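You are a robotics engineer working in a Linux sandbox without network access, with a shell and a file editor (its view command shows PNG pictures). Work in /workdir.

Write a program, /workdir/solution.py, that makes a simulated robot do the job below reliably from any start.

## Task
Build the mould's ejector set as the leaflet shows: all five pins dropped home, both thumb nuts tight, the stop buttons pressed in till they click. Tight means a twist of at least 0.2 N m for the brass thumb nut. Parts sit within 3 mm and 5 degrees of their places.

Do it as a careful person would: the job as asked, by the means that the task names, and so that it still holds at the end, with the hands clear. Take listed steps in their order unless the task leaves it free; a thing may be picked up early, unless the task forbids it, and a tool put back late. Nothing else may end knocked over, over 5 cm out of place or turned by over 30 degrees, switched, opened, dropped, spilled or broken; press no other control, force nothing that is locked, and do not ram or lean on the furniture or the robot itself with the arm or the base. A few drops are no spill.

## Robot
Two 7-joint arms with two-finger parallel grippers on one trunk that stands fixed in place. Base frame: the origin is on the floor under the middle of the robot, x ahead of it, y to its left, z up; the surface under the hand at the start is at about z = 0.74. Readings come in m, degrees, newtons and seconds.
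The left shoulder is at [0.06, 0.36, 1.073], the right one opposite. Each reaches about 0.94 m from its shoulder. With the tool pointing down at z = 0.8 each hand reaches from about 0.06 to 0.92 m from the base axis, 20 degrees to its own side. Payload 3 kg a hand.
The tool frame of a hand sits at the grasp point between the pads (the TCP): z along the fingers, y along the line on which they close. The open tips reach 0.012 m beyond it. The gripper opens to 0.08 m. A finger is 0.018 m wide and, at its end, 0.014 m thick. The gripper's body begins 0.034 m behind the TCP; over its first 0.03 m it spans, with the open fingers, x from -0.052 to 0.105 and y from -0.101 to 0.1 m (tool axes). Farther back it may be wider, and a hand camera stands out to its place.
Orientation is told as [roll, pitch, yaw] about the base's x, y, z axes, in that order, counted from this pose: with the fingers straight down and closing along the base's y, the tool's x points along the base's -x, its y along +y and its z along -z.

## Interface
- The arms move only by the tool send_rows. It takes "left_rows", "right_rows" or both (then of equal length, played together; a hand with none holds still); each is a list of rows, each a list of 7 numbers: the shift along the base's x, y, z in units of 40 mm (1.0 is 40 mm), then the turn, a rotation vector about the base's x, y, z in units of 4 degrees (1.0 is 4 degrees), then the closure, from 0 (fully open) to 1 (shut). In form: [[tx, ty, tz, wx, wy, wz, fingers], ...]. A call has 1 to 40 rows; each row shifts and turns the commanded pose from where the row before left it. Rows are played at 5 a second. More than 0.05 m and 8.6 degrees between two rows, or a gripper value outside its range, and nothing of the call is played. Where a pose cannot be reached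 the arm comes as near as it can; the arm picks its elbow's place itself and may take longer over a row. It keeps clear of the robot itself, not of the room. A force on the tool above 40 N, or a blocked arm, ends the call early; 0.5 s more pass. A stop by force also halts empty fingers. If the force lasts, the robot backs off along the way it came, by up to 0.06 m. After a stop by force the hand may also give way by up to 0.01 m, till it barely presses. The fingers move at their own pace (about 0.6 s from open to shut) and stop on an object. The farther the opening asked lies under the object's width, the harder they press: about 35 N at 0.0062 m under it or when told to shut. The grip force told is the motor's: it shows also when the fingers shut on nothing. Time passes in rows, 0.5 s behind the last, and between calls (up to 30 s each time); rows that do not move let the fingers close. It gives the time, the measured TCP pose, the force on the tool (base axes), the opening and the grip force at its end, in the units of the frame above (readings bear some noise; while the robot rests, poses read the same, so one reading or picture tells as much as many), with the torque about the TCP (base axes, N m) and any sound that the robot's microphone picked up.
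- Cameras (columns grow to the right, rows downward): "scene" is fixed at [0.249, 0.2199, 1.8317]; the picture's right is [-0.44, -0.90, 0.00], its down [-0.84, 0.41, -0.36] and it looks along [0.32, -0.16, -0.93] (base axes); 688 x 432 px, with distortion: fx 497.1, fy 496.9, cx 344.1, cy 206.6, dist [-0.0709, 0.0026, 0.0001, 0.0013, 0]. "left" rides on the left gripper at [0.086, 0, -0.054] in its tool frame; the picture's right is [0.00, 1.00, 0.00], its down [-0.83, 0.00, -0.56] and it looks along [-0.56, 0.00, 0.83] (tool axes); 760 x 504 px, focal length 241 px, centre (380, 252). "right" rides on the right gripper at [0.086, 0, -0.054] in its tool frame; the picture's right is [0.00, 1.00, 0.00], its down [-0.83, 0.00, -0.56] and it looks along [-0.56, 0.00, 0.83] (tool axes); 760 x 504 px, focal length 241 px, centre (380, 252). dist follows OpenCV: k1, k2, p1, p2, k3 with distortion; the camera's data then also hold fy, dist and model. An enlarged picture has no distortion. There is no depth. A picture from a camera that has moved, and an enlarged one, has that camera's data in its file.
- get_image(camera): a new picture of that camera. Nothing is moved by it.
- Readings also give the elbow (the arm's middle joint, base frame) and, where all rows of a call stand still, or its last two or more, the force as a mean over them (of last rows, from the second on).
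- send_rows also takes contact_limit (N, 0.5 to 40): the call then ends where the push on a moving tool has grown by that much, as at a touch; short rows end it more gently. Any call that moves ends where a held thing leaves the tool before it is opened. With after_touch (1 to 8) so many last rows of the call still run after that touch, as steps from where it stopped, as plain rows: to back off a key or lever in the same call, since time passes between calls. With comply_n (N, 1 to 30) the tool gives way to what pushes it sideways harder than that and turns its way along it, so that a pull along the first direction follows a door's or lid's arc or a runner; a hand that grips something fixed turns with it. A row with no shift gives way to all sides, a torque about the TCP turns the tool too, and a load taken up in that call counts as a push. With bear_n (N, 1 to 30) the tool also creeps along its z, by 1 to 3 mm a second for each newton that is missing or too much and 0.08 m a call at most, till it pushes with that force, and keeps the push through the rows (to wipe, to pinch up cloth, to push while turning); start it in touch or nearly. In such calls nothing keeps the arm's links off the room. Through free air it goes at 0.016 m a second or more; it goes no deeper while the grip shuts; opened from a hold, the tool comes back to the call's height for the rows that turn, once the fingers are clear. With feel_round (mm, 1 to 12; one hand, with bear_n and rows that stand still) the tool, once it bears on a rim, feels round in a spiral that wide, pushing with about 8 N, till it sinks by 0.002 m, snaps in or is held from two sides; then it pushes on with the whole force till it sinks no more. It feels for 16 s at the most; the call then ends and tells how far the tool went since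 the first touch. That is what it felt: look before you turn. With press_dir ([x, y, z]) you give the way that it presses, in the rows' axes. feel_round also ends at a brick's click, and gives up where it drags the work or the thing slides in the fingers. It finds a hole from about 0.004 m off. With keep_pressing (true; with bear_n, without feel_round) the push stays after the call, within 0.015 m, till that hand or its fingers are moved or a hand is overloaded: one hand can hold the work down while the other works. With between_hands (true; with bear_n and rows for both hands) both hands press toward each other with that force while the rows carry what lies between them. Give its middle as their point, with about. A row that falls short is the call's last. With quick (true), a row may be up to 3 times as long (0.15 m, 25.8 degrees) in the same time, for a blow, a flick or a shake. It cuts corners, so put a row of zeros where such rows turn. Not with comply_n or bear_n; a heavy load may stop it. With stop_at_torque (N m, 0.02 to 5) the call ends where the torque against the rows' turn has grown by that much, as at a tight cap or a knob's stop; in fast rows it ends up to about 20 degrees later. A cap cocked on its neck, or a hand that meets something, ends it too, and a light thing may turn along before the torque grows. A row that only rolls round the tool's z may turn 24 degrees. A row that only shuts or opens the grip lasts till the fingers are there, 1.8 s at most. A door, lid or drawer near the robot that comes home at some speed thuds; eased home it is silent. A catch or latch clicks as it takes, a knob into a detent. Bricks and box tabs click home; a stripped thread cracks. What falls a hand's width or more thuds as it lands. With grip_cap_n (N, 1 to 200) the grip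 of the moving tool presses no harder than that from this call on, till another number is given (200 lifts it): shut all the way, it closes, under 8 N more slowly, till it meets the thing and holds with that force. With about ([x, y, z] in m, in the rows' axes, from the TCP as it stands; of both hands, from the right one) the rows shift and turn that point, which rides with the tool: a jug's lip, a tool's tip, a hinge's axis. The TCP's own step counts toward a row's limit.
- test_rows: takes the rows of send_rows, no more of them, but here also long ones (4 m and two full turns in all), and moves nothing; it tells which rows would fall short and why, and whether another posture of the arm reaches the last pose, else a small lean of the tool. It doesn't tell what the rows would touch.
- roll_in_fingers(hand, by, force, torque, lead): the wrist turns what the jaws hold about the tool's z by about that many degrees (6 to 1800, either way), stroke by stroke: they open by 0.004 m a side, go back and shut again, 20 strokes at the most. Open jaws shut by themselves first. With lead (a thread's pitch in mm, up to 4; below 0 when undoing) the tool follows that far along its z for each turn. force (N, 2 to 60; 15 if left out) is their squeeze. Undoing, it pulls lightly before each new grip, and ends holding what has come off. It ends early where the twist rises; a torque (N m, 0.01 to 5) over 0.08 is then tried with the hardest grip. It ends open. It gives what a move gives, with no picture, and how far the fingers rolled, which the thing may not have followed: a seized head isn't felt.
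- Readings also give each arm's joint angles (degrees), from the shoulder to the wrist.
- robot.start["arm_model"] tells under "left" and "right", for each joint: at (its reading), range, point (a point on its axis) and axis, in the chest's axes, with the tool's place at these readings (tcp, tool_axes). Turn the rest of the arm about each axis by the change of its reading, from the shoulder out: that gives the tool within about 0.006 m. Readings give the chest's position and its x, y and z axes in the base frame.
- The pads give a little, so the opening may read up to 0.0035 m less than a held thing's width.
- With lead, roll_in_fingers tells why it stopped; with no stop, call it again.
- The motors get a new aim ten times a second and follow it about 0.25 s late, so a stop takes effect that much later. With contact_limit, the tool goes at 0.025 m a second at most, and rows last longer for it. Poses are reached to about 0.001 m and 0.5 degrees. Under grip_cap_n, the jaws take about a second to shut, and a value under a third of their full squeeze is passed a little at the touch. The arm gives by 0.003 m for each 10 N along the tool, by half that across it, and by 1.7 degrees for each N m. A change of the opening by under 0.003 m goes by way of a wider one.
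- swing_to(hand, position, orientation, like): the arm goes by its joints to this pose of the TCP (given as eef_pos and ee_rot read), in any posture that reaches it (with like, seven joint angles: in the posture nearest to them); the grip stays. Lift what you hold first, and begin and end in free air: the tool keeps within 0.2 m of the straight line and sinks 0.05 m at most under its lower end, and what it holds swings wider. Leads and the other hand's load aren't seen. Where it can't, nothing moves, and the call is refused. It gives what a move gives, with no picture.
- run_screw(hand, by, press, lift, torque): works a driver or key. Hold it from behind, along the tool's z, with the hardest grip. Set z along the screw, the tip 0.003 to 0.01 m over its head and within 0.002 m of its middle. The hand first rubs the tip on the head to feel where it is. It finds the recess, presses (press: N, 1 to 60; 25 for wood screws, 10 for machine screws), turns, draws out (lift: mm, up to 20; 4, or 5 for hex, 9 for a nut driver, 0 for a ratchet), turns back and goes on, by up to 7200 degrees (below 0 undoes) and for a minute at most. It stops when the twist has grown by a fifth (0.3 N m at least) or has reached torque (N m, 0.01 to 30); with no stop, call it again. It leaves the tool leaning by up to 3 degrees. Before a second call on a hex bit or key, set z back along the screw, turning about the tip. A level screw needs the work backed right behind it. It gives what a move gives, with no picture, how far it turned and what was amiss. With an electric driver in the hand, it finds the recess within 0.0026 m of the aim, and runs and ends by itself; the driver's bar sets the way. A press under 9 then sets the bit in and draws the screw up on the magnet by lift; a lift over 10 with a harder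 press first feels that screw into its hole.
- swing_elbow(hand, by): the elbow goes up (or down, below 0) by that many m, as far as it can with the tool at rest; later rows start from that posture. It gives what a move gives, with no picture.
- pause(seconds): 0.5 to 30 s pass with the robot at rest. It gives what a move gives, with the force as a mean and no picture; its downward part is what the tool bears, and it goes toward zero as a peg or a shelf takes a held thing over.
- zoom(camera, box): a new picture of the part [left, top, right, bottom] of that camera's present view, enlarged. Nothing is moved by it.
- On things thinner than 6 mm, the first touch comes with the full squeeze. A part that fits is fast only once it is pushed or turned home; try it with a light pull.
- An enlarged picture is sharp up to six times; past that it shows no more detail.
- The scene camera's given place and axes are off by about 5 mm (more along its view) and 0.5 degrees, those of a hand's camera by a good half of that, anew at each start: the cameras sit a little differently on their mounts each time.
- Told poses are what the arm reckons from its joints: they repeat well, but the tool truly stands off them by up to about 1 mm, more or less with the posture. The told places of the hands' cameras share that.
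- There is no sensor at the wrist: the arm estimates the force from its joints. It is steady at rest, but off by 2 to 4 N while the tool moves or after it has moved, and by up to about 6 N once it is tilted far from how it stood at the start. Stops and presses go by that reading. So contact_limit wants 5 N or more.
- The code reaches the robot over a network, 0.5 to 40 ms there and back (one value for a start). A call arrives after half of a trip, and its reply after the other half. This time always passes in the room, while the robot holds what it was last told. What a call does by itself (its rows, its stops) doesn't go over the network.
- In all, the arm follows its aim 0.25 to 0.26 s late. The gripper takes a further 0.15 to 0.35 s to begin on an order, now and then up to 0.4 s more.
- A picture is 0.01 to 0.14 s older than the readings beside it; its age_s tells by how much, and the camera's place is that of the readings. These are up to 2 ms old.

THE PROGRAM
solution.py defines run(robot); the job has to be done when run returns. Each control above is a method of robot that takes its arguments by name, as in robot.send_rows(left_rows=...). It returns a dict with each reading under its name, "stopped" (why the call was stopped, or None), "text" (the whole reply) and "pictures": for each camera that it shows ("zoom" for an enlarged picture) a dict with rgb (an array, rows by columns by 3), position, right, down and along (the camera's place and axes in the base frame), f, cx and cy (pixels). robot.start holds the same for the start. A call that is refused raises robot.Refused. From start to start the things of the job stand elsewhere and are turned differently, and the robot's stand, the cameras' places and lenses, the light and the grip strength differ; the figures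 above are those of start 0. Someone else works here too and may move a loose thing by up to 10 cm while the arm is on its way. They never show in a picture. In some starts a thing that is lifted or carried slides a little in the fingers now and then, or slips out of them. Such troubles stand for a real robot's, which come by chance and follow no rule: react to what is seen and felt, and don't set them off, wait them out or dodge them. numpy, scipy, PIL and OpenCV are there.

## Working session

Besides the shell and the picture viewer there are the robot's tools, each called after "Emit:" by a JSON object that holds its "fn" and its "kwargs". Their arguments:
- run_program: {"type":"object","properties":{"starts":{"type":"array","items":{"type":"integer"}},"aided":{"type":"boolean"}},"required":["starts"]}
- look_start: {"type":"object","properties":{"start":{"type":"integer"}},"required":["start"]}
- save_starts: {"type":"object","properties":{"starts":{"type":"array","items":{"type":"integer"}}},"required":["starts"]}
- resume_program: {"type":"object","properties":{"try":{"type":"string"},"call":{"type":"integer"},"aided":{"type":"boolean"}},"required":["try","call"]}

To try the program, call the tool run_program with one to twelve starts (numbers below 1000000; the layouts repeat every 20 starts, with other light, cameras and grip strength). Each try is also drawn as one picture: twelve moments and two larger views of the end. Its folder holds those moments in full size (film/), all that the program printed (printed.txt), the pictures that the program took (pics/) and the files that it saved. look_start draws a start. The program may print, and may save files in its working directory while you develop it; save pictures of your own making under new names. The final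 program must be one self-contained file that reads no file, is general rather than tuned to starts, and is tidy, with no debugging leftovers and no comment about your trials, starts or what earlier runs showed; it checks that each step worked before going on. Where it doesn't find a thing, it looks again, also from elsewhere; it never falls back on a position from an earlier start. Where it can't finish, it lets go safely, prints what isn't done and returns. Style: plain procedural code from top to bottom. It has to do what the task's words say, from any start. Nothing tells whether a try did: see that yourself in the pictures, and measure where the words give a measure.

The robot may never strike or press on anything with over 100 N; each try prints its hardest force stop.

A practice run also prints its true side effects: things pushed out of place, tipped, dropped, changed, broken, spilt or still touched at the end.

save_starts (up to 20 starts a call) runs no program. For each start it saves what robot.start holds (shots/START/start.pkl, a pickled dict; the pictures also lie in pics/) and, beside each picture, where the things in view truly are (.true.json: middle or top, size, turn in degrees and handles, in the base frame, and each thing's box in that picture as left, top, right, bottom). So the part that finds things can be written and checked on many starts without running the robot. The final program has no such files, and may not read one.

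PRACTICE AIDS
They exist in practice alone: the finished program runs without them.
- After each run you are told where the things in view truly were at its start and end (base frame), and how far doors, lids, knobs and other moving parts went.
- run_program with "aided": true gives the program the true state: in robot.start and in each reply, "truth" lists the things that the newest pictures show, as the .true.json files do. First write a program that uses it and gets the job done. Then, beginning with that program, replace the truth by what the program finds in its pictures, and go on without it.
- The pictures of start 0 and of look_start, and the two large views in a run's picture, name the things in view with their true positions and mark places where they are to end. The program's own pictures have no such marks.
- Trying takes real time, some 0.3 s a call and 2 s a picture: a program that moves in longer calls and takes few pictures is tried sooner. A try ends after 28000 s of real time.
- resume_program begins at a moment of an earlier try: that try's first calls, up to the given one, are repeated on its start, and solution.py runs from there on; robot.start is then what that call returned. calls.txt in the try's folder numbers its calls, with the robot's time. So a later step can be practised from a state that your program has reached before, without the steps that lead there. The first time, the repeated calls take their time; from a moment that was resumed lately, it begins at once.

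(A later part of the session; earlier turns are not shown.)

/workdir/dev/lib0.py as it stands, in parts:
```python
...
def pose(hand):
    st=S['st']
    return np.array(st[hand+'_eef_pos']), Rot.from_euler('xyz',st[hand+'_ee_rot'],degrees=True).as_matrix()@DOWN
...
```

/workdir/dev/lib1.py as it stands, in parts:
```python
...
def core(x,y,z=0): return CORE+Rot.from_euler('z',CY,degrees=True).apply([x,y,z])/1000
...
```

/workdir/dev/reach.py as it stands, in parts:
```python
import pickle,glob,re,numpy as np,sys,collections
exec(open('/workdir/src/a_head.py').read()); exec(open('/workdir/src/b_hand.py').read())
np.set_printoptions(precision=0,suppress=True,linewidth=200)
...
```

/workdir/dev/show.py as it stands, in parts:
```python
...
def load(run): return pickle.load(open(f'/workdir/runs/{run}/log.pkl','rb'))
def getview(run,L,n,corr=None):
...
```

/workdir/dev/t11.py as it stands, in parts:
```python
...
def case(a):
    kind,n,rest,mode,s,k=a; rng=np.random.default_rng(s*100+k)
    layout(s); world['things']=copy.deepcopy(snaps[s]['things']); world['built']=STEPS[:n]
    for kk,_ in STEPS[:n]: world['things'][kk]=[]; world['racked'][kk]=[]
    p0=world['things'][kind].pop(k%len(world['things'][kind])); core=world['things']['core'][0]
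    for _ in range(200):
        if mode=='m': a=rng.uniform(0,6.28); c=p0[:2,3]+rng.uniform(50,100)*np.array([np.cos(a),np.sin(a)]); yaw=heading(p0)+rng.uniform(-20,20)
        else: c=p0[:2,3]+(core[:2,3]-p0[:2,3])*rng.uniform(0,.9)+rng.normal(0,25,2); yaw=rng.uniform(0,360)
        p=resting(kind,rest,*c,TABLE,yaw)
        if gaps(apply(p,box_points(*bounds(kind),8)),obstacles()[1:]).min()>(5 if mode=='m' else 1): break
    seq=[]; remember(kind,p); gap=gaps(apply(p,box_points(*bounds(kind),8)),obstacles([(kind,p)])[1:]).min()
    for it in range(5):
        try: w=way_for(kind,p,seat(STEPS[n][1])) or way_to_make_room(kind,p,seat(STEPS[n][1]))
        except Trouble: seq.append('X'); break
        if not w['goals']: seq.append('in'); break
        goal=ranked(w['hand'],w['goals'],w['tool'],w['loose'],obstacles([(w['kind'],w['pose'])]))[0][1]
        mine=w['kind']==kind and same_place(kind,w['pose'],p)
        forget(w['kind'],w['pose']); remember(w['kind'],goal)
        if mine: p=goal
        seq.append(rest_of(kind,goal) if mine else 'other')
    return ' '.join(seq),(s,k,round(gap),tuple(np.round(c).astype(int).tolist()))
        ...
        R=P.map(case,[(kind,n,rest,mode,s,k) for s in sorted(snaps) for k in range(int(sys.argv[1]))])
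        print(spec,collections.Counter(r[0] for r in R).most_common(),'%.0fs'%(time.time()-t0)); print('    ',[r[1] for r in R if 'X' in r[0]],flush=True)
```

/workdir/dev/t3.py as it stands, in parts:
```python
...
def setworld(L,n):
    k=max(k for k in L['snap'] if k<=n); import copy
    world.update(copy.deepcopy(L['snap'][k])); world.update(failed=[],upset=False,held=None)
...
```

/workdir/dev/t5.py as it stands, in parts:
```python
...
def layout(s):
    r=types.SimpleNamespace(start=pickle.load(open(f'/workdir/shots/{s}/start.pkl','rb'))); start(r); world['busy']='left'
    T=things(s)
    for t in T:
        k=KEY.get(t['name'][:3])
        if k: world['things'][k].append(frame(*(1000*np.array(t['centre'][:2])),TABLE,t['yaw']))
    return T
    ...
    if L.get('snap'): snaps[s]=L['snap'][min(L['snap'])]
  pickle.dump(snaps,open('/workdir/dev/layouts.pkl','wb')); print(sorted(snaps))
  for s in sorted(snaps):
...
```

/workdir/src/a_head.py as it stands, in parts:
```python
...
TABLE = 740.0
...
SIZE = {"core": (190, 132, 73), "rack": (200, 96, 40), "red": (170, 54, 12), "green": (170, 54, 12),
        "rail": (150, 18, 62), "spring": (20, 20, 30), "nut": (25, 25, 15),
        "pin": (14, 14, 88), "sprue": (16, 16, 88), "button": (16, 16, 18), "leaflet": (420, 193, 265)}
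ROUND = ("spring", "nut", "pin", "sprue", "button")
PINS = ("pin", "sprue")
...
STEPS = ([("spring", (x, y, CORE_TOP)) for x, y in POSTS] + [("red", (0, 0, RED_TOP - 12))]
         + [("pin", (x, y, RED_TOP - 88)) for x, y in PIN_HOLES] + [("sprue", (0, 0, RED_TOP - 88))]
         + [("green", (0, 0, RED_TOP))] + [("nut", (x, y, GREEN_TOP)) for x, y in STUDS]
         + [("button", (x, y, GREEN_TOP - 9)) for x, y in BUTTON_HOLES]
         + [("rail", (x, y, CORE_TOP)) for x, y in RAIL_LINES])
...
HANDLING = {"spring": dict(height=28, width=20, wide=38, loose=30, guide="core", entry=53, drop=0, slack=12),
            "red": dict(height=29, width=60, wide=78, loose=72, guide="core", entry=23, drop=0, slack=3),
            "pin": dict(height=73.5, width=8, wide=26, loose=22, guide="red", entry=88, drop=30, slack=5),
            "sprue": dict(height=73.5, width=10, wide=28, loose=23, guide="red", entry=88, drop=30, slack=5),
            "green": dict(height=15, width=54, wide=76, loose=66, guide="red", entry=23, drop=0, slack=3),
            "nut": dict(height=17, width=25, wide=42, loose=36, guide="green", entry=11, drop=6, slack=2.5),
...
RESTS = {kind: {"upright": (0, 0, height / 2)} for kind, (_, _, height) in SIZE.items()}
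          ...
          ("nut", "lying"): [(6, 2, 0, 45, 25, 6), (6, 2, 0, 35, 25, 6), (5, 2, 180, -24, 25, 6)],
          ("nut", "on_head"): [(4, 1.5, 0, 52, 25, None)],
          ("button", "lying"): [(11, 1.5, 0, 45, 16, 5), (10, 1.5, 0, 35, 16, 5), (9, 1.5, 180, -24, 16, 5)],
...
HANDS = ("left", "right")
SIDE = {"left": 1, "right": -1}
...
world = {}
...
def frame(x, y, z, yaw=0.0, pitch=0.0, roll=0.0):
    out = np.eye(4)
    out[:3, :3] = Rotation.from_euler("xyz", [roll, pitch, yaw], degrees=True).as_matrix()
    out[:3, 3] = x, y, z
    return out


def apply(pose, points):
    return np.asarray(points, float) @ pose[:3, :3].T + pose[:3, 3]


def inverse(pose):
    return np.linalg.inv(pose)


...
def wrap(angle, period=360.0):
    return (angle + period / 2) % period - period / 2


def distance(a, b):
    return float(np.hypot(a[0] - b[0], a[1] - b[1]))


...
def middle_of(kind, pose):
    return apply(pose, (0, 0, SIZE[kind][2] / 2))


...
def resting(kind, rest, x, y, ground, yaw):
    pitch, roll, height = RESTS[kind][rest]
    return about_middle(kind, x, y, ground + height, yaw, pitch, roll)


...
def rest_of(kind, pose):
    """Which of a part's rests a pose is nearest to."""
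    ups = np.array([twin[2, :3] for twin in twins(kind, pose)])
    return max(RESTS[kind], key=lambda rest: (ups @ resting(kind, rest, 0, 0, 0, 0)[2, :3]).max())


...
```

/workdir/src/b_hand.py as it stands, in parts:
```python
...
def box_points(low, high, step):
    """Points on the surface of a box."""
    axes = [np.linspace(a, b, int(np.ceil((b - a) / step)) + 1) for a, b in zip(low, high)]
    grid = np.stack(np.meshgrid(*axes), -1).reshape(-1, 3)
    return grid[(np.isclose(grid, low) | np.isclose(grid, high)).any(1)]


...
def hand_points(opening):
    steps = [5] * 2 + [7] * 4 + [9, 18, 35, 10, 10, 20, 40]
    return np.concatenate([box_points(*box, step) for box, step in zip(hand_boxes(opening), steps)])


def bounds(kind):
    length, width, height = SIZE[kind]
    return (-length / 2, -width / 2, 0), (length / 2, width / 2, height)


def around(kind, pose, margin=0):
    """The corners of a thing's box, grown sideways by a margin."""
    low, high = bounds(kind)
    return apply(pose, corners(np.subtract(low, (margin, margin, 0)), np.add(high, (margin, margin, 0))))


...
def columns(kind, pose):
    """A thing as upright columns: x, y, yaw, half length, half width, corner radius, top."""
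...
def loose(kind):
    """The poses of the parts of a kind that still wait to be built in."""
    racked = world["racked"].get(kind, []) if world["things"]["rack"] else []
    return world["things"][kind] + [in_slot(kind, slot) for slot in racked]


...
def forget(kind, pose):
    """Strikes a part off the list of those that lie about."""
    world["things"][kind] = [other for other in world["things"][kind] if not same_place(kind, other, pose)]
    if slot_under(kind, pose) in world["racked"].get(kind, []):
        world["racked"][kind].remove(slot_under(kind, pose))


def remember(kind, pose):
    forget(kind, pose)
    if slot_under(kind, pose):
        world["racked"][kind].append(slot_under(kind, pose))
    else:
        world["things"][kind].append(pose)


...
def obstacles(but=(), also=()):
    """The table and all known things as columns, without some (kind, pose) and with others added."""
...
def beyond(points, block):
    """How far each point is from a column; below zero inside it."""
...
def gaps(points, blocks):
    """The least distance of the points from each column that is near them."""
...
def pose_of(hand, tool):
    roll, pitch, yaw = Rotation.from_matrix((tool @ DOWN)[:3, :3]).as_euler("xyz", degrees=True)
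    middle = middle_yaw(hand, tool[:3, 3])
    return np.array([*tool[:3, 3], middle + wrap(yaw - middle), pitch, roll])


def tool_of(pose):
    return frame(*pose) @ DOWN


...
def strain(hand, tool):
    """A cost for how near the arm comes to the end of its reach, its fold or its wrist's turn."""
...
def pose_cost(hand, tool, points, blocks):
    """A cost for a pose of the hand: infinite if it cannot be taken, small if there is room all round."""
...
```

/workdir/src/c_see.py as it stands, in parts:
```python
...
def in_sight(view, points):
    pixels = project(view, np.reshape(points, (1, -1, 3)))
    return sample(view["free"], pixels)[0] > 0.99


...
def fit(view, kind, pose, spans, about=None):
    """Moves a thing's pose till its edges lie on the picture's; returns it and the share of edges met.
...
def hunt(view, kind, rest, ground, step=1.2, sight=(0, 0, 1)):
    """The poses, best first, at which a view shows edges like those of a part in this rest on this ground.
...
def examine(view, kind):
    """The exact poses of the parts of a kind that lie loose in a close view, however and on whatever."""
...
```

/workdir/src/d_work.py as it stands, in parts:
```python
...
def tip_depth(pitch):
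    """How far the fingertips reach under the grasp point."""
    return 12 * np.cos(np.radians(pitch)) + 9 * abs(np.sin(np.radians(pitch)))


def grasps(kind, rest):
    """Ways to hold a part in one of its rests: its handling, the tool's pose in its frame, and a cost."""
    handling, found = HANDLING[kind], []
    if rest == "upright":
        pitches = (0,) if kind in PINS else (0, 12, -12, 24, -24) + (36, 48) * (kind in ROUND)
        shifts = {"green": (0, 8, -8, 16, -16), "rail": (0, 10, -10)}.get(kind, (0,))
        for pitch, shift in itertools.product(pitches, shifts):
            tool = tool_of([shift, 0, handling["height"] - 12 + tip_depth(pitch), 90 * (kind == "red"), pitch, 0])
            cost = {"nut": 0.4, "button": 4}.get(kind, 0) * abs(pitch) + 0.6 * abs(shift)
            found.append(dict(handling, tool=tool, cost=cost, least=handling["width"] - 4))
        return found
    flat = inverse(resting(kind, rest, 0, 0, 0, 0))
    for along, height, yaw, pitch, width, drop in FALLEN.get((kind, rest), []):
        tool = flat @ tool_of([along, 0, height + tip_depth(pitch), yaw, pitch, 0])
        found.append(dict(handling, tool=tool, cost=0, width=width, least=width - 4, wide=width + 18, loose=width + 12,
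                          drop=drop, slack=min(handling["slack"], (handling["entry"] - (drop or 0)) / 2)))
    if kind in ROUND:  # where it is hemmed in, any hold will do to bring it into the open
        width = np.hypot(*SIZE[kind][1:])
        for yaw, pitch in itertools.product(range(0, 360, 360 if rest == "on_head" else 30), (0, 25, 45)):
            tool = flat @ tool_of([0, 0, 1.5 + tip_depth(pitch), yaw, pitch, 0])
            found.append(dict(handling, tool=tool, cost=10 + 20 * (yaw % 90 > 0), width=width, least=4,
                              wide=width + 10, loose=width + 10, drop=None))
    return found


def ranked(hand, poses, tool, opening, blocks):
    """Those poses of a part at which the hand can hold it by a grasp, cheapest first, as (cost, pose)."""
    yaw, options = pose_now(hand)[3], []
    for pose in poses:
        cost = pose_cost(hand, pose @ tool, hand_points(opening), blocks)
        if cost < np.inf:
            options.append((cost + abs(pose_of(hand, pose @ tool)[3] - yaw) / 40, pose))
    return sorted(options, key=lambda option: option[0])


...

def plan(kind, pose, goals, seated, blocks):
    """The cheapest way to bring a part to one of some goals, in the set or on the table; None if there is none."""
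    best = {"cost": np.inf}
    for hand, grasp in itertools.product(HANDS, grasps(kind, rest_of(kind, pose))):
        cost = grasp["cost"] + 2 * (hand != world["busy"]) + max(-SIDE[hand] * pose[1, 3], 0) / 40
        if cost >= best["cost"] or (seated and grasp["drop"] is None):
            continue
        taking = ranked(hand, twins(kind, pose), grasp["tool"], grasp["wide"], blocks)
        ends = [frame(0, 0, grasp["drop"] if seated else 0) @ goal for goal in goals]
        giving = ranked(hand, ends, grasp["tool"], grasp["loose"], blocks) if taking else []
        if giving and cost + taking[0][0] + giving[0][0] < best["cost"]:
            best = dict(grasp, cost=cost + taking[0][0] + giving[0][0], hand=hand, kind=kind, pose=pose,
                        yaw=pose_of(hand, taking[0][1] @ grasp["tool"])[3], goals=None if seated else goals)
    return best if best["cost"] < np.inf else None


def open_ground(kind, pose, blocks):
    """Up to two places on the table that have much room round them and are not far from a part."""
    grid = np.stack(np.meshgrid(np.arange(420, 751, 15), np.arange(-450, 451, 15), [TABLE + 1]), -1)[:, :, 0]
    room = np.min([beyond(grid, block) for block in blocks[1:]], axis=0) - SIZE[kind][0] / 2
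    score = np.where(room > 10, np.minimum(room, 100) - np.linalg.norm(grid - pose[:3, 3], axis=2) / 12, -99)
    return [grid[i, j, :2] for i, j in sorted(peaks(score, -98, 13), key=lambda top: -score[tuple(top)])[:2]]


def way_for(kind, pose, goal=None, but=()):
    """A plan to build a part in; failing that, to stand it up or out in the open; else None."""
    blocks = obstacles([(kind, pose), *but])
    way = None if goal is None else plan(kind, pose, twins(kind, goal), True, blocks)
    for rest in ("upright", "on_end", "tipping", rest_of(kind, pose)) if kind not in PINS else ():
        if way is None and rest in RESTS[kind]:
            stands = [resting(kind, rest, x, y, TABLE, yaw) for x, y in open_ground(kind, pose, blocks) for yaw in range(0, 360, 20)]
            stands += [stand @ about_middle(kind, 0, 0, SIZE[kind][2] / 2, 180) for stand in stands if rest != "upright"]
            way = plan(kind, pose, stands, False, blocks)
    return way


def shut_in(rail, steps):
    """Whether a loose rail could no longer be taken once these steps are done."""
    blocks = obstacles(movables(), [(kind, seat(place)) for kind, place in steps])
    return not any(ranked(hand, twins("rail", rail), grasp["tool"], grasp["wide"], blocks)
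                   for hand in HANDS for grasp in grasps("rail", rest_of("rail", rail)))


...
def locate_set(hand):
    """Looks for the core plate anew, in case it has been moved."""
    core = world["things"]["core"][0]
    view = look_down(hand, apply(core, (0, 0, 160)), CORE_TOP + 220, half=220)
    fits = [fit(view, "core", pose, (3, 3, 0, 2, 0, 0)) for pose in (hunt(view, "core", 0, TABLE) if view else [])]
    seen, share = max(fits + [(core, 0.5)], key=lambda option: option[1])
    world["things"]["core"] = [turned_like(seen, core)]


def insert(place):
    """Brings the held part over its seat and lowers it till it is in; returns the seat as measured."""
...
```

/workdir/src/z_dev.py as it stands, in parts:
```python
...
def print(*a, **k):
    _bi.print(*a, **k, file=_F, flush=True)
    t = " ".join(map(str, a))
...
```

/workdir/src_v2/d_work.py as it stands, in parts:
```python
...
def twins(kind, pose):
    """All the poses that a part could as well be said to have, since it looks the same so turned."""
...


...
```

```bash
cd /workdir; python3 - <<'E'
p='src/a_head.py'; s=open(p).read()
s=s.replace('''          ("nut", "on_head"):''','''          ("nut", "leaning"): [(5, 3, 0, 35, 25, 6), (3, 4, 0, 20, 25, 6), (3, 4, 180, -20, 25, 6)],
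          ("nut", "on_head"):''')
open(p,'w').write(s)
p='dev/t11.py'; s=open(p).read()
s=s.replace('''    p0=world['things'][kind].pop(k%len(world['things'][kind])); core''','''    p0=loose(kind)[k%len(loose(kind))]; forget(kind,p0); core''')
s=s.replace('''        forget(w['kind'],w['pose']); remember(w['kind'],goal)
''','''        if rest_of(w['kind'],goal)=='tipping': goal=resting(kind,'lying',*middle_of(kind,goal)[:2],TABLE,np.degrees(np.arctan2(goal[1,2],goal[0,2]))+rng.normal(0,15))
        forget(w['kind'],w['pose']); remember(w['kind'],goal)
''')
open(p,'w').write(s)
E
cd dev; grep -n "def layout" -A8 t5.py; OMP_NUM_THREADS=1 timeout 560 python3 t11.py 3 button:upright:d button:lying:d button:leaning:d button:on_head:d nut:lying:d nut:leaning:d nut:on_head:d
```

```text
6:def layout(s):
7-    r=types.SimpleNamespace(start=pickle.load(open(f'/workdir/shots/{s}/start.pkl','rb'))); start(r); world['busy']='left'
8-    T=things(s)
9-    for t in T:
10-        k=KEY.get(t['name'][:3])
11-        if k: world['things'][k].append(frame(*(1000*np.array(t['centre'][:2])),TABLE,t['yaw']))
12-    return T
13-if __name__=='__main__':
14-  snaps={}multiprocessing.pool.RemoteTraceback: 
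"""
Traceback (most recent call last):
  File "/workdir/dev/t11.py", line 9, in case
    layout(s); world['things']=copy.deepcopy(snaps[s]['things']); world['built']=STEPS[:n]
    ~~~~~~^^^
  File "/workdir/dev/t5.py", line 8, in layout
    T=things(s)
  File "/workdir/dev/lay.py", line 7, in things
    for t in json.load(open(f'shots/{s}/pics/000_{c}.true.json'))['things']:
                       ~~~~^^^^^^^^^^^^^^^^^^^^^^^^^^^^^^^^^^^^^
FileNotFoundError: [Errno 2] No such file or directory: 'shots/0/pics/000_scene.true.json'
"""

The above exception was the direct cause of the following exception:

Traceback (most recent call last):
  File "/workdir/dev/t11.py", line 33, in <module>
    R=P.map(case,[(kind,n,rest,mode,s,k) for s in sorted(snaps) for k in range(int(sys.argv[1]))])
FileNotFoundError: [Errno 2] No such file or directory: 'shots/0/pics/000_scene.true.json'
```

```bash
cd /workdir; OMP_NUM_THREADS=1 timeout 570 python3 dev/t11.py 3 button:upright:d button:lying:d button:leaning:d button:on_head:d nut:lying:d nut:leaning:d nut:on_head:d
```

```text
button:upright:d [('in', 44), ('X', 16)] 38s
     [(0, 1, 2, (485, -80)), (3, 0, 3, (618, -187)), (4, 1, 19, (541, -109)), (6, 0, 4, (518, -113)), (6, 1, 11, (495, -111)), (6, 2, 1, (497, -119)), (7, 0, 6, (479, -201)), (7, 1, 3, (448, -225)), (8, 0, 18, (635, -89)), (11, 1, 7, (566, -124)), (13, 2, 19, (532, -146)), (14, 0, 2, (568, -186)), (16, 2, 9, (564, -91)), (18, 0, 20, (418, -185)), (18, 1, 7, (429, -189)), (18, 2, 7, (434, -177))]
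button:lying:d [('X', 33), ('lying in', 19), ('lying lying in', 5), ('in', 2), ('lying lying lying lying lying', 1)] 144s
     [(0, 0, 5, (489, -68)), (0, 1, 15, (480, -57)), (0, 2, 16, (549, -47)), (1, 2, 19, (535, -21)), (2, 1, 11, (614, -63)), (3, 0, 2, (618, -187)), (3, 2, 33, (619, -220)), (4, 0, 23, (508, -158)), (4, 1, 19, (541, -109)), (6, 0, 3, (518, -113)), (6, 1, 10, (495, -111)), (6, 2, 5, (499, -107)), (7, 0, 6, (479, -201)), (7, 1, 2, (448, -225)), (8, 0, 18, (635, -89)), (8, 1, 19, (677, -98)), (8, 2, 29, (557, -101)), (11, 0, 36, (553, -153)), (11, 1, 6, (566, -124)), (12, 2, 6, (500, -245)), (13, 1, 20, (514, -159)), (13, 2, 19, (532, -146)), (14, 0, 28, (566, -120)), (14, 2, 30, (471, -112)), (15, 0, 30, (433, -14)), (15, 1, 28, (463, -29)), (16, 2, 9, (564, -91)), (17, 1, 29, (528, -160)), (17, 2, 26, (514, -201)), (18, 0, 19, (418, -185)), (18, 1, 6, (429, -189)), (18, 2, 7, (434, -177)), (19, 2, 31, (611, -140))]
button:leaning:d [('X', 30), ('leaning in', 18), ('lying in', 5), ('in', 4), ('leaning lying in', 2), ('leaning leaning in', 1)] 183s
     [(0, 1, 14, (480, -57)), (0, 2, 15, (549, -47)), (1, 2, 18, (535, -21)), (2, 1, 10, (614, -63)), (3, 2, 31, (619, -220)), (4, 0, 21, (508, -158)), (4, 1, 17, (541, -109)), (6, 0, 2, (518, -113)), (6, 1, 7, (495, -111)), (6, 2, 3, (499, -107)), (7, 0, 5, (479, -201)), (7, 1, 3, (448, -225)), (8, 0, 18, (635, -89)), (8, 1, 16, (677, -98)), (8, 2, 26, (557, -101)), (11, 0, 33, (553, -153)), (11, 1, 4, (566, -124)), (13, 1, 19, (514, -159)), (13, 2, 17, (532, -146)), (14, 0, 27, (566, -120)), (14, 2, 27, (471, -112)), (15, 0, 27, (433, -14)), (15, 1, 26, (463, -29)), (16, 2, 8, (564, -91)), (17, 1, 29, (528, -160)), (17, 2, 23, (514, -201)), (18, 0, 16, (418, -185)), (18, 1, 4, (429, -189)), (18, 2, 7, (434,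 -177)), (19, 2, 28, (611, -140))]
button:on_head:d [('X', 29), ('lying in', 11), ('on_head lying in', 9), ('on_head lying lying lying lying', 3), ('on_head lying lying in', 2), ('lying lying in', 2), ('lying lying lying in', 1), ('lying lying lying lying lying', 1), ('lying lying lying lying in', 1), ('on_head lying lying lying in', 1)] 62s
     [(0, 1, 2, (485, -80)), (0, 2, 16, (549, -47)), (1, 2, 19, (535, -21)), (3, 0, 3, (618, -187)), (3, 2, 33, (619, -220)), (4, 1, 19, (541, -109)), (6, 0, 4, (518, -113)), (6, 1, 11, (495, -111)), (6, 2, 1, (497, -119)), (7, 0, 6, (479, -201)), (7, 1, 3, (448, -225)), (8, 0, 18, (635, -89)), (8, 1, 20, (677, -98)), (8, 2, 30, (557, -101)), (11, 0, 37, (553, -153)), (11, 1, 7, (566, -124)), (13, 1, 20, (514, -159)), (13, 2, 19, (532, -146)), (14, 0, 2, (568, -186)), (14, 2, 31, (471, -112)), (15, 0, 31, (433, -14)), (15, 1, 29, (463, -29)), (16, 2, 9, (564, -91)), (17, 1, 30, (528, -160)), (18, 0, 20, (418, -185)), (18, 1, 7, (429, -189)), (18, 2, 7, (434, -177)), (19, 1, 11, (564, -142)), (19, 2, 32, (611, -140))]
nut:lying:d [('in', 23), ('lying in', 19), ('X', 14), ('lying lying in', 3), ('lying lying lying lying lying', 1)] 108s
     [(0, 0, 13, (542, -43)), (3, 0, 12, (551, -184)), (3, 2, 12, (563, -189)), (6, 1, 14, (606, -75)), (7, 1, 5, (550, -201)), (8, 2, 10, (625, -80)), (11, 0, 18, (498, -86)), (11, 2, 1, (556, -117)), (13, 0, 14, (643, -198)), (13, 2, 31, (620, -164)), (15, 1, 20, (425, -1)), (15, 2, 22, (506, -24)), (18, 1, 17, (381, -169)), (19, 2, 6, (651, -19))]
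```

```bash
cd /workdir; cat > dev/t24.py <<'E'
"""brute force: can a dropped part be reached at all?"""
import sys; sys.path.insert(0,'/workdir/dev')
from t5 import *
import copy,collections
from multiprocessing import Pool
snaps=pickle.load(open('/workdir/dev/layouts.pkl','rb'))
def case(a):
    kind,n,rest,mode,s,k=a; rng=np.random.default_rng(s*100+k)
    layout(s); world['things']=copy.deepcopy(snaps[s]['things']); world['built']=STEPS[:n]
    for kk,_ in STEPS[:n]: world['things'][kk]=[]; world['racked'][kk]=[]
    p0=loose(kind)[k%len(loose(kind))]; forget(kind,p0); core=world['things']['core'][0]
    for _ in range(200):
        c=p0[:2,3]+(core[:2,3]-p0[:2,3])*rng.uniform(0,.9)+rng.normal(0,25,2); yaw=rng.uniform(0,360)
        p=resting(kind,rest,*c,TABLE,yaw)
        if gaps(apply(p,box_points(*bounds(kind),8)),obstacles()[1:]).min()>1: break
    B=obstacles(); gc=beyond(np.array([*c,TABLE+5]),columns('core',core)[0]); gr=beyond(np.array([*c,TABLE+5]),columns('rack',world['things']['rack'][0])[0])
    res={}
    for name,op,h,shifts,pitches in (('now',34,1.5,(0,),(0,25,45)),('fine',34,1.5,(0,),range(-24,57,8)),('high',30,4,(0,),range(-24,57,8)),('shift',30,4,(0,-6,6),range(-24,57,8))):
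        ok=False
        for pitch,yaw,sh in itertools.product(pitches,range(0,360,30 if name=='now' else 15),shifts):
            t=frame(*c,TABLE,yaw)@tool_of([sh+(8*np.sin(np.radians(pitch)) if name!='now' else 0),0,h+tip_depth(pitch),0,pitch,0])
            if min(strain(hd,t) for hd in HANDS)<np.inf and gaps(apply(t,hand_points(op)),B).min()>1: ok=True; break
        res[name]=ok
    return res,(s,k,round(gc),round(gr))
if __name__=='__main__':
  with Pool(2) as P:
    for spec in sys.argv[2:]:
        kind,rest,mode=spec.split(':'); n=[s[0] for s in STEPS].index(kind); t0=time.time()
        R=P.map(case,[(kind,n,rest,mode,s,k) for s in sorted(snaps) for k in range(int(sys.argv[1]))])
        print(spec,{k:sum(r[0][k] for r in R) for k in R[0][0]},len(R),'%.0fs'%(time.time()-t0)); print('    ',[r[1] for r in R if not r[0]['shift']],flush=True)
E
OMP_NUM_THREADS=1 timeout 570 python3 dev/t24.py 3 button:lying:d; cat dev/slips.py; grep -h -B3 -A3 "slipped" runs/0{24,27,30}_*/detail.txt | grep -E "slipped|got #|left the" | head -60
```

```text
button:lying:d {'now': 25, 'fine': 40, 'high': 43, 'shift': 46} 60 28s
     [(0, 2, 35, 25), (1, 2, 29, 67), (4, 1, 30, 35), (6, 0, 18, 14), (6, 1, 20, 20), (6, 2, 16, 24), (7, 0, 16, 19), (8, 0, 26, 43), (11, 1, 18, 85), (13, 1, 44, 31), (13, 2, 30, 53), (18, 0, 40, 29), (18, 1, 42, 18), (18, 2, 29, 16)]
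import pickle,glob,numpy as np,re
np.set_printoptions(precision=0,suppress=True,linewidth=200)
for f in sorted(glob.glob('/workdir/runs/0[2-9]*/log.pkl')):
    run=f.split('/')[-2]; L=pickle.load(open(f,'rb')); calls=[e for e in L['log'] if e[0]=='call' and 'left_eef_pos' in e[4]]
    try: det=open(f.replace('log.pkl','detail.txt')).read()
    except: det=open(f.replace('log.pkl','printed.txt')).read()
    for i,e in enumerate(calls):
        t=e[4]['text']
        if 'left the tool' in t:
            r=e[4]; p=calls[i-1][4]
            h='left' if abs(r['left_width']-p['left_width'])>abs(r['right_width']-p['right_width']) else 'right'
            j=i-1
            while j>0 and abs(calls[j-1][4][h+'_width']-p[h+'_width'])<0.003: j-=1
            g=calls[j][4]
            kinds=[(int(m.group(2)),m.group(1)) for m in re.finditer(r'== (\w+) .*?#(\d+)',det) if int(m.group(2))<=e[1]]
            print(run,e[1],kinds[-1][1] if kinds else '',h,'w %.0f'%(1000*p[h+'_width']),'moved',1000*(np.array(r[h+'_eef_pos'])-g[h+'_eef_pos']),'calls',i-j,'dt %.1f'%(r['clock']-g['clock']),'thud' in t)
   got #74 left [542.4 160.3 794.5 -89.2   0.   -0.2] w 59.5
      #75 send_rows heard: thud | stopped in row 13 (left hand): the held thing left the tool; the commanded pose is now the measured one
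   SLIP #75 the red slipped out of the fingers [542. 160. 794. -89.   0.  -0.] [491. -31. 942. -99.   0.  -0.]
Trying again: the red slipped out of the fingers
   got #77 left [689.9 191.  794.2 -87.2   0.    0.1] w 59.5
      #78 send_rows stopped in row 7 (left hand): the held thing left the tool; the commanded pose is now the measured one
   SLIP #78 the red slipped out of the fingers [690. 191. 794. -87.   0.   0.] [690. 189. 942. -87.   0.  -0.]
Trying again: the red slipped out of the fingers
   got #36 right [ 620.2 -342.6  792.7   10.2   -0.1    0.1] w 18.2
      #37 send_rows stopped in row 13 (right hand): the held thing left the tool; the commanded pose is now the measured one
   SLIP #37 the spring slipped out of the fingers [ 620. -343.  793.   10.   -0.    0.] [ 563. -142.  907.   11.   -0.   -0.]
Trying again: the spring slipped out of the fingers
   got #48 right [494.7 -77.8 794.8  50.  -12.1   0.1] w 18.2
Trying again: the rail slipped out of the fingers
Trying again: the spring slipped out of the fingers
   got #365 right [ 653.9 -264.9  819.9  -45.2    0.1   -0.1] w 14.9
      #367 send_rows heard: thud | stopped in row 20 (right hand): the held thing left the tool; the commanded pose is now the measured one
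Trying again: the button slipped out of the fingers
   got #432 left [ 751.3  426.2  826.3 -114.4   -0.1   -0.1] w 17.8
      #434 send_rows heard: thud | stopped in row 12 (left hand): the held thing left the tool; the commanded pose is now the measured one
Trying again: the rail slipped out of the fingers
   got #233 right [ 526.6 -510.6  781.9   -0.1   -0.1    0.1] w 23.8
      #235 send_rows stopped in row 8 (right hand): the held thing left the tool; the commanded pose is now the measured one
Trying again: the nut slipped out of the fingers
```

```bash
cd /workdir; python3 - <<'E'
p='src/d_work.py'; s=open(p).read()
old=s[s.index('''    if kind in ROUND:  # where it is hemmed in'''):s.index('def ranked(')]
new='''    return found


def rough_grasps(kind, rest):
    """Ways to get any hold at all of a round part that is hemmed in, so as to bring it into the open."""
    flat, width = inverse(resting(kind, rest, 0, 0, 0, 0)), np.hypot(*SIZE[kind][1:]) if rest != "upright" else SIZE[kind][0]
    height = 3.5 if rest != "upright" else HANDLING[kind]["height"] - 12
    return [dict(HANDLING[kind], tool=flat @ tool_of([*apply(frame(0, 0, 0, yaw), (shift + pitch / 7, 0, height + tip_depth(pitch))), yaw, pitch, 0]),
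                 cost=2 * abs(shift) + abs(wrap(yaw, 90)) / 2, width=width, least=4, wide=width + 7, loose=width + 7, drop=None)
            for shift, yaw, pitch in itertools.product((0, -6, 6), range(0, 360, 15), range(-24, 57, 8))]


'''
s=s.replace(old,new)
old=s[s.index('def plan(kind'):s.index('def open_ground')]
new='''def plan(kind, pose, holds, goals, seated, blocks):
    """The cheapest way to bring a part by one of some grasps to one of some goals; None if there is none."""
    best = {"cost": np.inf}
    for hand, grasp in itertools.product(HANDS, holds):
        cost = grasp["cost"] + 2 * (hand != world["busy"]) + max(-SIDE[hand] * pose[1, 3], 0) / 40
        if cost >= best["cost"] or (seated and grasp["drop"] is None):
            continue
        taking = ranked(hand, twins(kind, pose) if len(holds) < 99 else [pose], grasp["tool"], grasp["wide"], blocks)
        if not taking or cost + taking[0][0] >= best["cost"]:
            continue
        giving = ranked(hand, [frame(0, 0, grasp["drop"] if seated else 0) @ goal for goal in goals], grasp["tool"], grasp["loose"], blocks)
        if giving and cost + taking[0][0] + giving[0][0] < best["cost"]:
            best = dict(grasp, cost=cost + taking[0][0] + giving[0][0], hand=hand, kind=kind, pose=pose,
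                        yaw=pose_of(hand, taking[0][1] @ grasp["tool"])[3], goals=None if seated else goals)
    return best if best["cost"] < np.inf else None


'''
s=s.replace(old,new)
old=s[s.index('def way_for(kind'):s.index('def shut_in')]
new='''def stands(kind, rest, pose, blocks):
    """Poses in the open for a part to be set down in; a round one that is to lie must be easy to take again."""
    places = list(itertools.product(open_ground(kind, pose, blocks), range(0, 360, 20)))
    if kind in ROUND and rest in ("lying", "tipping"):
        again = grasps(kind, "lying")[0]
        places = [(point, yaw) for point, yaw in places if any(
            all(pose_cost(hand, resting(kind, "lying", *point, TABLE, yaw + off) @ again["tool"], hand_points(again["wide"]), blocks) < 60
                for off in (-15, 15)) for hand in HANDS)]
    found = [resting(kind, rest, *point, TABLE, yaw) for point, yaw in places]
    return found + [stand @ frame(0, 0, 0, 180) for stand in found if rest != "upright"]


def way_for(kind, pose, goal=None, but=()):
    """A plan to build a part in; failing that, to stand it up or out in the open; else None."""
    blocks, now = obstacles([(kind, pose), *but]), rest_of(kind, pose)
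    way = None if goal is None else plan(kind, pose, grasps(kind, now), twins(kind, goal), True, blocks)
    for rest in ("upright", "on_end", "tipping", now) if kind not in PINS else ():
        if way is None and rest in RESTS[kind] and (rest, now) != ("tipping", "upright"):
            way = plan(kind, pose, grasps(kind, now), stands(kind, rest, pose, blocks), False, blocks)
    if way is None and kind in ROUND and kind not in PINS:
        way = plan(kind, pose, rough_grasps(kind, now), stands(kind, now, pose, blocks), False, blocks)
    return way


'''
s=s.replace(old,new)
open(p,'w').write(s)
E
OMP_NUM_THREADS=1 timeout 570 python3 dev/t11.py 3 button:upright:d button:lying:d button:leaning:d button:on_head:d nut:lying:d nut:leaning:d nut:on_head:d
```

```text
button:upright:d [('in', 44), ('upright in', 9), ('X', 7)] 47s
     [(6, 0, 4, (518, -113)), (6, 1, 11, (495, -111)), (6, 2, 1, (497, -119)), (7, 0, 6, (479, -201)), (14, 0, 2, (568, -186)), (18, 1, 7, (429, -189)), (18, 2, 7, (434, -177))]
button:lying:d [('lying in', 43), ('X', 14), ('in', 2), ('lying lying in', 1)] 78s
     [(0, 2, 16, (549, -47)), (1, 2, 19, (535, -21)), (4, 1, 19, (541, -109)), (6, 0, 3, (518, -113)), (6, 1, 10, (495, -111)), (6, 2, 5, (499, -107)), (7, 0, 6, (479, -201)), (8, 0, 18, (635, -89)), (11, 1, 6, (566, -124)), (13, 2, 19, (532, -146)), (16, 2, 9, (564, -91)), (18, 0, 19, (418, -185)), (18, 1, 6, (429, -189)), (18, 2, 7, (434, -177))]
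button:leaning:d [('leaning in', 35), ('X', 14), ('leaning leaning in', 4), ('in', 4), ('leaning leaning leaning leaning leaning', 2), ('leaning leaning leaning in', 1)] 96s
     [(0, 2, 15, (549, -47)), (1, 2, 18, (535, -21)), (4, 1, 17, (541, -109)), (6, 0, 2, (518, -113)), (6, 1, 7, (495, -111)), (6, 2, 3, (499, -107)), (7, 0, 5, (479, -201)), (8, 0, 18, (635, -89)), (11, 1, 4, (566, -124)), (13, 2, 17, (532, -146)), (16, 2, 8, (564, -91)), (18, 0, 16, (418, -185)), (18, 1, 4, (429, -189)), (18, 2, 7, (434, -177))]
button:on_head:d [('on_head lying in', 25), ('X', 15), ('lying in', 13), ('on_head on_head on_head on_head on_head', 4), ('lying lying in', 2), ('on_head lying lying in', 1)] 74s
     [(0, 2, 16, (549, -47)), (1, 2, 19, (535, -21)), (4, 1, 19, (541, -109)), (6, 0, 4, (518, -113)), (6, 1, 11, (495, -111)), (6, 2, 1, (497, -119)), (7, 0, 6, (479, -201)), (8, 0, 18, (635, -89)), (11, 1, 7, (566, -124)), (13, 2, 19, (532, -146)), (14, 0, 2, (568, -186)), (16, 2, 9, (564, -91)), (18, 0, 20, (418, -185)), (18, 1, 7, (429, -189)), (18, 2, 7, (434, -177))]
nut:lying:d [('lying in', 30), ('in', 23), ('X', 6), ('other X', 1)] 50s
     [(0, 0, 13, (542, -43)), (5, 1, 84, (707, 63)), (7, 1, 5, (550, -201)), (8, 2, 10, (625, -80)), (11, 2, 1, (556, -117)), (13, 2, 31, (620, -164)), (19, 0, 28, (677, -62))]
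nut:leaning:d [('leaning in', 32), ('in', 23), ('X', 4), ('leaning leaning leaning leaning leaning', 1)] 65s
     [(0, 0, 9, (542, -43)), (8, 2, 3, (625, -80)), (13, 2, 28, (620, -164)), (17, 0, 17, (524, -193))]
nut:on_head:d [('lying in', 39), ('on_head lying in', 13), ('on_head on_head on_head on_head on_head', 5), ('X', 3)] 36s
     [(0, 0, 10, (542, -43)), (8, 2, 5, (625, -80)), (13, 2, 29, (620, -164))]
```

```bash
cd /workdir; python3 - <<'E'
p='src/d_work.py'; s=open(p).read()
old=s[s.index('def stands('):s.index('def way_for(kind')]
new='''def stands(kind, rest, pose, blocks):
    """Poses in the open for a part to be set down in; a round one that is to lie must be easy to take again."""
    places = list(itertools.product(open_ground(kind, pose, blocks), range(0, 360, 20)))
    after = "lying" if rest == "tipping" else rest
    if kind in ROUND and after in ("lying", "leaning"):
        again = grasps(kind, after)[0]
        places = [(point, yaw) for point, yaw in places
                  if all(any(ranked(hand, [resting(kind, after, *point, TABLE, yaw + off)], again["tool"], again["wide"], blocks)
                             for hand in HANDS) for off in (-15, 15))]
    found = [resting(kind, rest, *point, TABLE, yaw) for point, yaw in places]
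    return found + [stand @ frame(0, 0, 0, 180) for stand in found if rest != "upright"]


'''
s=s.replace(old,new)
open(p,'w').write(s)
p='dev/t11.py'; s=open(p).read()
s=s.replace("[r[1] for r in R if 'X' in r[0]]","[r for r in R if 'X' in r[0] and r[1][2]>20 or len(r[0].split())>3]")
open(p,'w').write(s)
E
OMP_NUM_THREADS=1 timeout 570 python3 dev/t11.py 3 button:leaning:d button:on_head:d nut:lying:d nut:leaning:d nut:on_head:d spring:lying:d
```

```text
button:leaning:d [('leaning in', 42), ('X', 14), ('in', 4)] 92s
     []
button:on_head:d [('on_head lying in', 25), ('X', 15), ('lying in', 14), ('on_head on_head on_head on_head on_head', 3), ('lying lying in', 2), ('on_head lying lying in', 1)] 80s
     [('on_head lying lying in', (8, 1, 20, (677, -98))), ('on_head on_head on_head on_head on_head', (19, 0, 16, (594, -164))), ('on_head on_head on_head on_head on_head', (19, 1, 11, (564, -142))), ('on_head on_head on_head on_head on_head', (19, 2, 32, (611, -140)))]
nut:lying:d [('lying in', 30), ('in', 23), ('X', 6), ('other X', 1)] 51s
     [('X', (5, 1, 84, (707, 63))), ('X', (13, 2, 31, (620, -164))), ('other X', (19, 0, 28, (677, -62)))]
nut:leaning:d [('leaning in', 32), ('in', 23), ('X', 4), ('leaning leaning leaning leaning leaning', 1)] 62s
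     [('leaning leaning leaning leaning leaning', (11, 2, 62, (456, -139))), ('X', (13, 2, 28, (620, -164)))]
nut:on_head:d [('lying in', 39), ('on_head lying in', 13), ('on_head on_head on_head on_head on_head', 5), ('X', 3)] 38s
     [('on_head on_head on_head on_head on_head', (0, 1, 33, (647, 87))), ('on_head on_head on_head on_head on_head', (5, 0, 83, (437, -56))), ('on_head on_head on_head on_head on_head', (5, 1, 82, (707, 63))), ('on_head on_head on_head on_head on_head', (12, 1, 45, (651, -58))), ('X', (13, 2, 29, (620, -164))), ('on_head on_head on_head on_head on_head', (16, 1, 3, (658, -42)))]
spring:lying:d [('lying in', 34), ('in', 23), ('X', 2), ('other lying in', 1)] 46s
     [('X', (11, 1, 21, (681, -123)))]
```

```bash
cd /workdir; python3 - <<'E'
p='src/d_work.py'; s=open(p).read()
s=s.replace('"""Up to two places on the table that have much room round them and are not far from a part."""','"""A few places on the table that have much room round them and are not far from a part."""')
s=s.replace('''key=lambda top: -score[tuple(top)])[:2]]''','''key=lambda top: -score[tuple(top)])[:5 if kind in ROUND else 2]]''')
s=s.replace('''    score = np.where(room > 10, np.minimum(room, 100) - np.linalg.norm(grid - pose[:3, 3], axis=2) / 12, -99)''','''    score = np.where(room > 10, np.minimum(room, 100) - np.linalg.norm(grid - pose[:3, 3], axis=2) / 12, -99)''')
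open(p,'w').write(s)
E
OMP_NUM_THREADS=1 timeout 570 python3 dev/t11.py 3 button:on_head:d nut:lying:d nut:leaning:d nut:on_head:d spring:lying:d
```

```text
button:on_head:d [('on_head lying in', 23), ('X', 15), ('lying in', 15), ('on_head lying lying in', 3), ('on_head on_head lying in', 3), ('lying lying in', 1)] 79s
     [('on_head lying lying in', (0, 0, 5, (489, -68))), ('on_head lying lying in', (1, 0, 3, (564, -67))), ('on_head lying lying in', (8, 1, 20, (677, -98))), ('on_head on_head lying in', (19, 0, 16, (594, -164))), ('on_head on_head lying in', (19, 1, 11, (564, -142))), ('on_head on_head lying in', (19, 2, 32, (611, -140)))]
nut:lying:d [('lying in', 32), ('in', 23), ('X', 5)] 49s
     [('X', (13, 2, 31, (620, -164)))]
nut:leaning:d [('leaning in', 33), ('in', 23), ('X', 4)] 76s
     [('X', (13, 2, 28, (620, -164)))]
nut:on_head:d [('lying in', 42), ('on_head lying in', 15), ('X', 3)] 44s
     [('X', (13, 2, 29, (620, -164)))]
spring:lying:d [('lying in', 34), ('in', 23), ('X', 2), ('other lying in', 1)] 53s
     [('X', (11, 1, 21, (681, -123)))]
```

```bash
cd /workdir; sed -i 's/hunt(view, "core", 0, TABLE)/hunt(view, "core", "upright", TABLE)/' src/d_work.py; ls dev/t1[234].py; head -30 dev/t12.py; head -30 dev/t13.py; head -20 dev/t14.py; grep -l "examine rail" runs/0*/detail.txt
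```

```text
dev/t12.py
dev/t13.py
dev/t14.py
import pickle,glob,numpy as np
snaps=pickle.load(open('/workdir/dev/layouts.pkl','rb'))
T=[];F=[]
for f in sorted(glob.glob('/workdir/runs/0[23]*/log.pkl')):
    run=f.split('/')[-2]
    if run<'027': continue
    s=int(run.split('start')[1])%20; L=pickle.load(open(f,'rb')); true=snaps[s]['things']['rack'][0]
    for e in L['log']:
        if e[0]=='fit' and e[2]=='rack' and e[4][0]==18:
            d=np.linalg.norm((e[7]-true)[:2,3]); (T if d<9 else F).append((round(float(e[8]),2),run,e[1],round(d),round(np.linalg.norm((e[3]-true)[:2,3]))))
print(len(T),sorted(T)[:14]); print(len(F),sorted(F)[::-1][:30])
"""hunts on the search views of the dropped small parts"""
import sys; sys.path.insert(0,'/workdir/dev')
from crops import *
import crops
kind=sys.argv[1]
for run,n0,ns,t in cases(kind):
    L=load(run); setworld(L,n0); c=1000*np.array(t['centre']); blocks=obstacles()
    ground=ground_at(c,blocks)
    for n in ns[:3]:
        v=getview(run,L,n); out=[]; t0=time.time()
        for rest in RESTS[kind]:
            if rest=='tipping': continue
            H=hunt(v,kind,rest,ground); H=[p for p in H if abs(ground_at(middle_of(kind,p),blocks)-ground)<2 and has_colour(v,kind,p)]
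            r=[i for i,p in enumerate(H) if distance(middle_of(kind,p),c)<9]
            out.append('%s %s/%d'%(rest,r[0] if r else '-',len(H)))
        print(run,n,'tilt',t['tilt'],'g',ground,'vis',unhidden(v['at'],c,blocks)[0],out,'%.1fs'%(time.time()-t0))
"""closed-contour detector on the search views of the dropped small parts"""
import sys; sys.path.insert(0,'/workdir/dev')
from crops import *
def lumps(view, kind, ground, LO, HI, K, NLOW, blur):
    rgb, free, grid = overhead(view, ground + 8, 1.0)
    across, down, level = slopes(rgb, blur)
    radius, all_ = SIZE[kind][0] // 2, []
    for angle in np.radians(np.arange(0, 360, 22.5)):
        cos, sin = np.cos(angle), np.sin(angle)
        outward = across * cos + down * sin
        steep = (np.maximum(outward.mean(2) * 1.7, 0) if kind == "button" else np.linalg.norm(outward, axis=2)) / level * free
        steep = np.max([np.roll(steep, (-round(r * sin), -round(r * cos)), (0, 1)) for r in range(radius - LO, radius + HI)], axis=0)
        all_.append(steep / (steep + K))
    score = np.sort(all_, axis=0)[:NLOW].mean(0)
    score = cv2.GaussianBlur(score.astype(np.float32), (0, 0), 1.0)
    return [(score[i, j], np.array([*grid[i, j], ground + 8])) for i, j in peaks(score, 0.1, 15)]
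kind=sys.argv[1]; data=[]
for run,n0,ns,t in cases(kind):
    L=load(run); c=1000*np.array(t['centre'])
    if run.endswith('t6') and kind=='button': c=np.array([493,-226,789.])
runs/027_start25/detail.txt
runs/027_start30/detail.txt
runs/028_start0/detail.txt
runs/028_start1/detail.txt
runs/028_start2/detail.txt
runs/028_start3/detail.txt
runs/028_start4/detail.txt
runs/028_start5/detail.txt
runs/028_start6/detail.txt
runs/028_start7/detail.txt
runs/028_start8/detail.txt
runs/028_start9/detail.txt
runs/029_start10/detail.txt
runs/029_start11/detail.txt
runs/029_start12/detail.txt
runs/029_start13/detail.txt
runs/029_start14/detail.txt
runs/029_start15/detail.txt
runs/029_start16/detail.txt
runs/029_start2/detail.txt
runs/029_start5/detail.txt
runs/029_start9/detail.txt
runs/030_start45/detail.txt
```

```bash
cd /workdir; cat > dev/t25.py <<'E'
from t3 import *
import re
from multiprocessing import Pool
cv2.setNumThreads(1)
def one(run):
    L=load(run); out=[]
    for l in open(f'/workdir/runs/{run}/detail.txt'):
        m=re.match(r'    fit #(\d+) examine rail (.*)',l)
        if m:
            n=int(m.group(1)); setworld(L,n); v=getview(run,L,n); t0=time.time(); r=examine(v,'rail')
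            old=re.findall(r'array\(\[([^\]]*)\]',m.group(2))
            out.append('%s %d old %s new %s %.0fs'%(run,n,[' '.join(o.replace('.','').split()) for o in old],[(rest_of('rail',p)[:2],*middle_of('rail',p).round().astype(int).tolist()) for p in r],time.time()-t0))
            if len(out)>2: break
    return out
if __name__=='__main__':
    runs=sorted(r.split('/')[-1] for g in sys.argv[1:] for r in glob.glob('/workdir/runs/'+g))
    with Pool(2) as P: print('\n'.join(sum(P.map(one,runs),[])))
    # core hunt
    for run in ('030_start40','030_start41','030_start46'):
        L=load(run)
        for e in [e for e in L['log'] if e[0]=='fit' and e[2] in ('button','nut') and e[4][0] in(4,8)]:
            setworld(L,e[1]); v=getview(run,L,e[1]); core=world['things']['core'][0]
            if in_sight(v,around('core',core)).mean()>.7:
                F=[fit(v,'core',p,(3,3,0,2,0,0)) for p in hunt(v,'core','upright',TABLE)]
                print(run,e[1],[(round(distance(p[:,3],core[:,3]),1),round(float(s),2)) for p,s in F])
E
cd dev; OMP_NUM_THREADS=1 timeout 570 python3 t25.py '029_*' 030_start45 '027_start25'
```

```text
027_start25 434 old [] new [] 4s
027_start25 436 old ['751, 426, 771'] new [('up', 751, 427, 771)] 10s
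029_start10 127 old ['461, 307, 771', '560, 293, 749'] new [('up', 461, 307, 771), ('ly', 560, 293, 749)] 14s
029_start10 202 old ['542, 376, 771'] new [('up', 542, 376, 771)] 10s
029_start11 117 old [] new [] 8s
029_start11 150 old [] new [] 10s
029_start12 120 old ['501, 204, 771'] new [('up', 501, 204, 771)] 11s
029_start12 155 old ['711, 327, 771'] new [('up', 711, 327, 771)] 9s
029_start13 109 old ['631, 314, 771'] new [('up', 631, 314, 771)] 9s
029_start13 122 old ['567, 239, 749'] new [('ly', 567, 239, 749)] 9s
029_start13 134 old ['566, 241, 749', '326, 351, 771'] new [('ly', 566, 241, 749), ('up', 326, 351, 771)] 9s
029_start14 112 old ['604, 413, 771'] new [('up', 604, 413, 771)] 9s
029_start14 145 old ['307, 513, 771'] new [('up', 307, 513, 771)] 8s
029_start15 229 old ['414, 463, 749', '639, 399, 771'] new [('ly', 414, 463, 749), ('up', 639, 399, 771)] 8s
029_start15 290 old [] new [] 6s
029_start15 295 old [] new [] 3s
029_start16 110 old ['448, 552, 771'] new [('up', 448, 552, 771)] 7s
029_start16 146 old ['736, 283, 771'] new [('up', 736, 283, 771)] 9s
029_start2 104 old ['626, 267, 771', '614, 404, 771'] new [('up', 626, 267, 771), ('up', 614, 404, 771)] 9s
029_start2 141 old ['635, 217, 771'] new [('up', 635, 217, 771)] 11s
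029_start5 100 old [] new [] 6s
029_start5 102 old [] new [] 8s
029_start5 104 old [] new [] 10s
029_start9 110 old ['498, 507, 771', '530, 336, 771', '208, 431, 749'] new [('up', 498, 507, 771), ('up', 530, 336, 771), ('ly', 208, 431, 749)] 9s
029_start9 147 old ['413, 353, 771'] new [('up', 413, 353, 771)] 8s
030_start45 437 old [] new [] 11s
030_start45 439 old ['794, 370, 749'] new [('ly', 794, 370, 749)] 11s
030_start41 306 []
030_start41 398 []
030_start46 226 []
```

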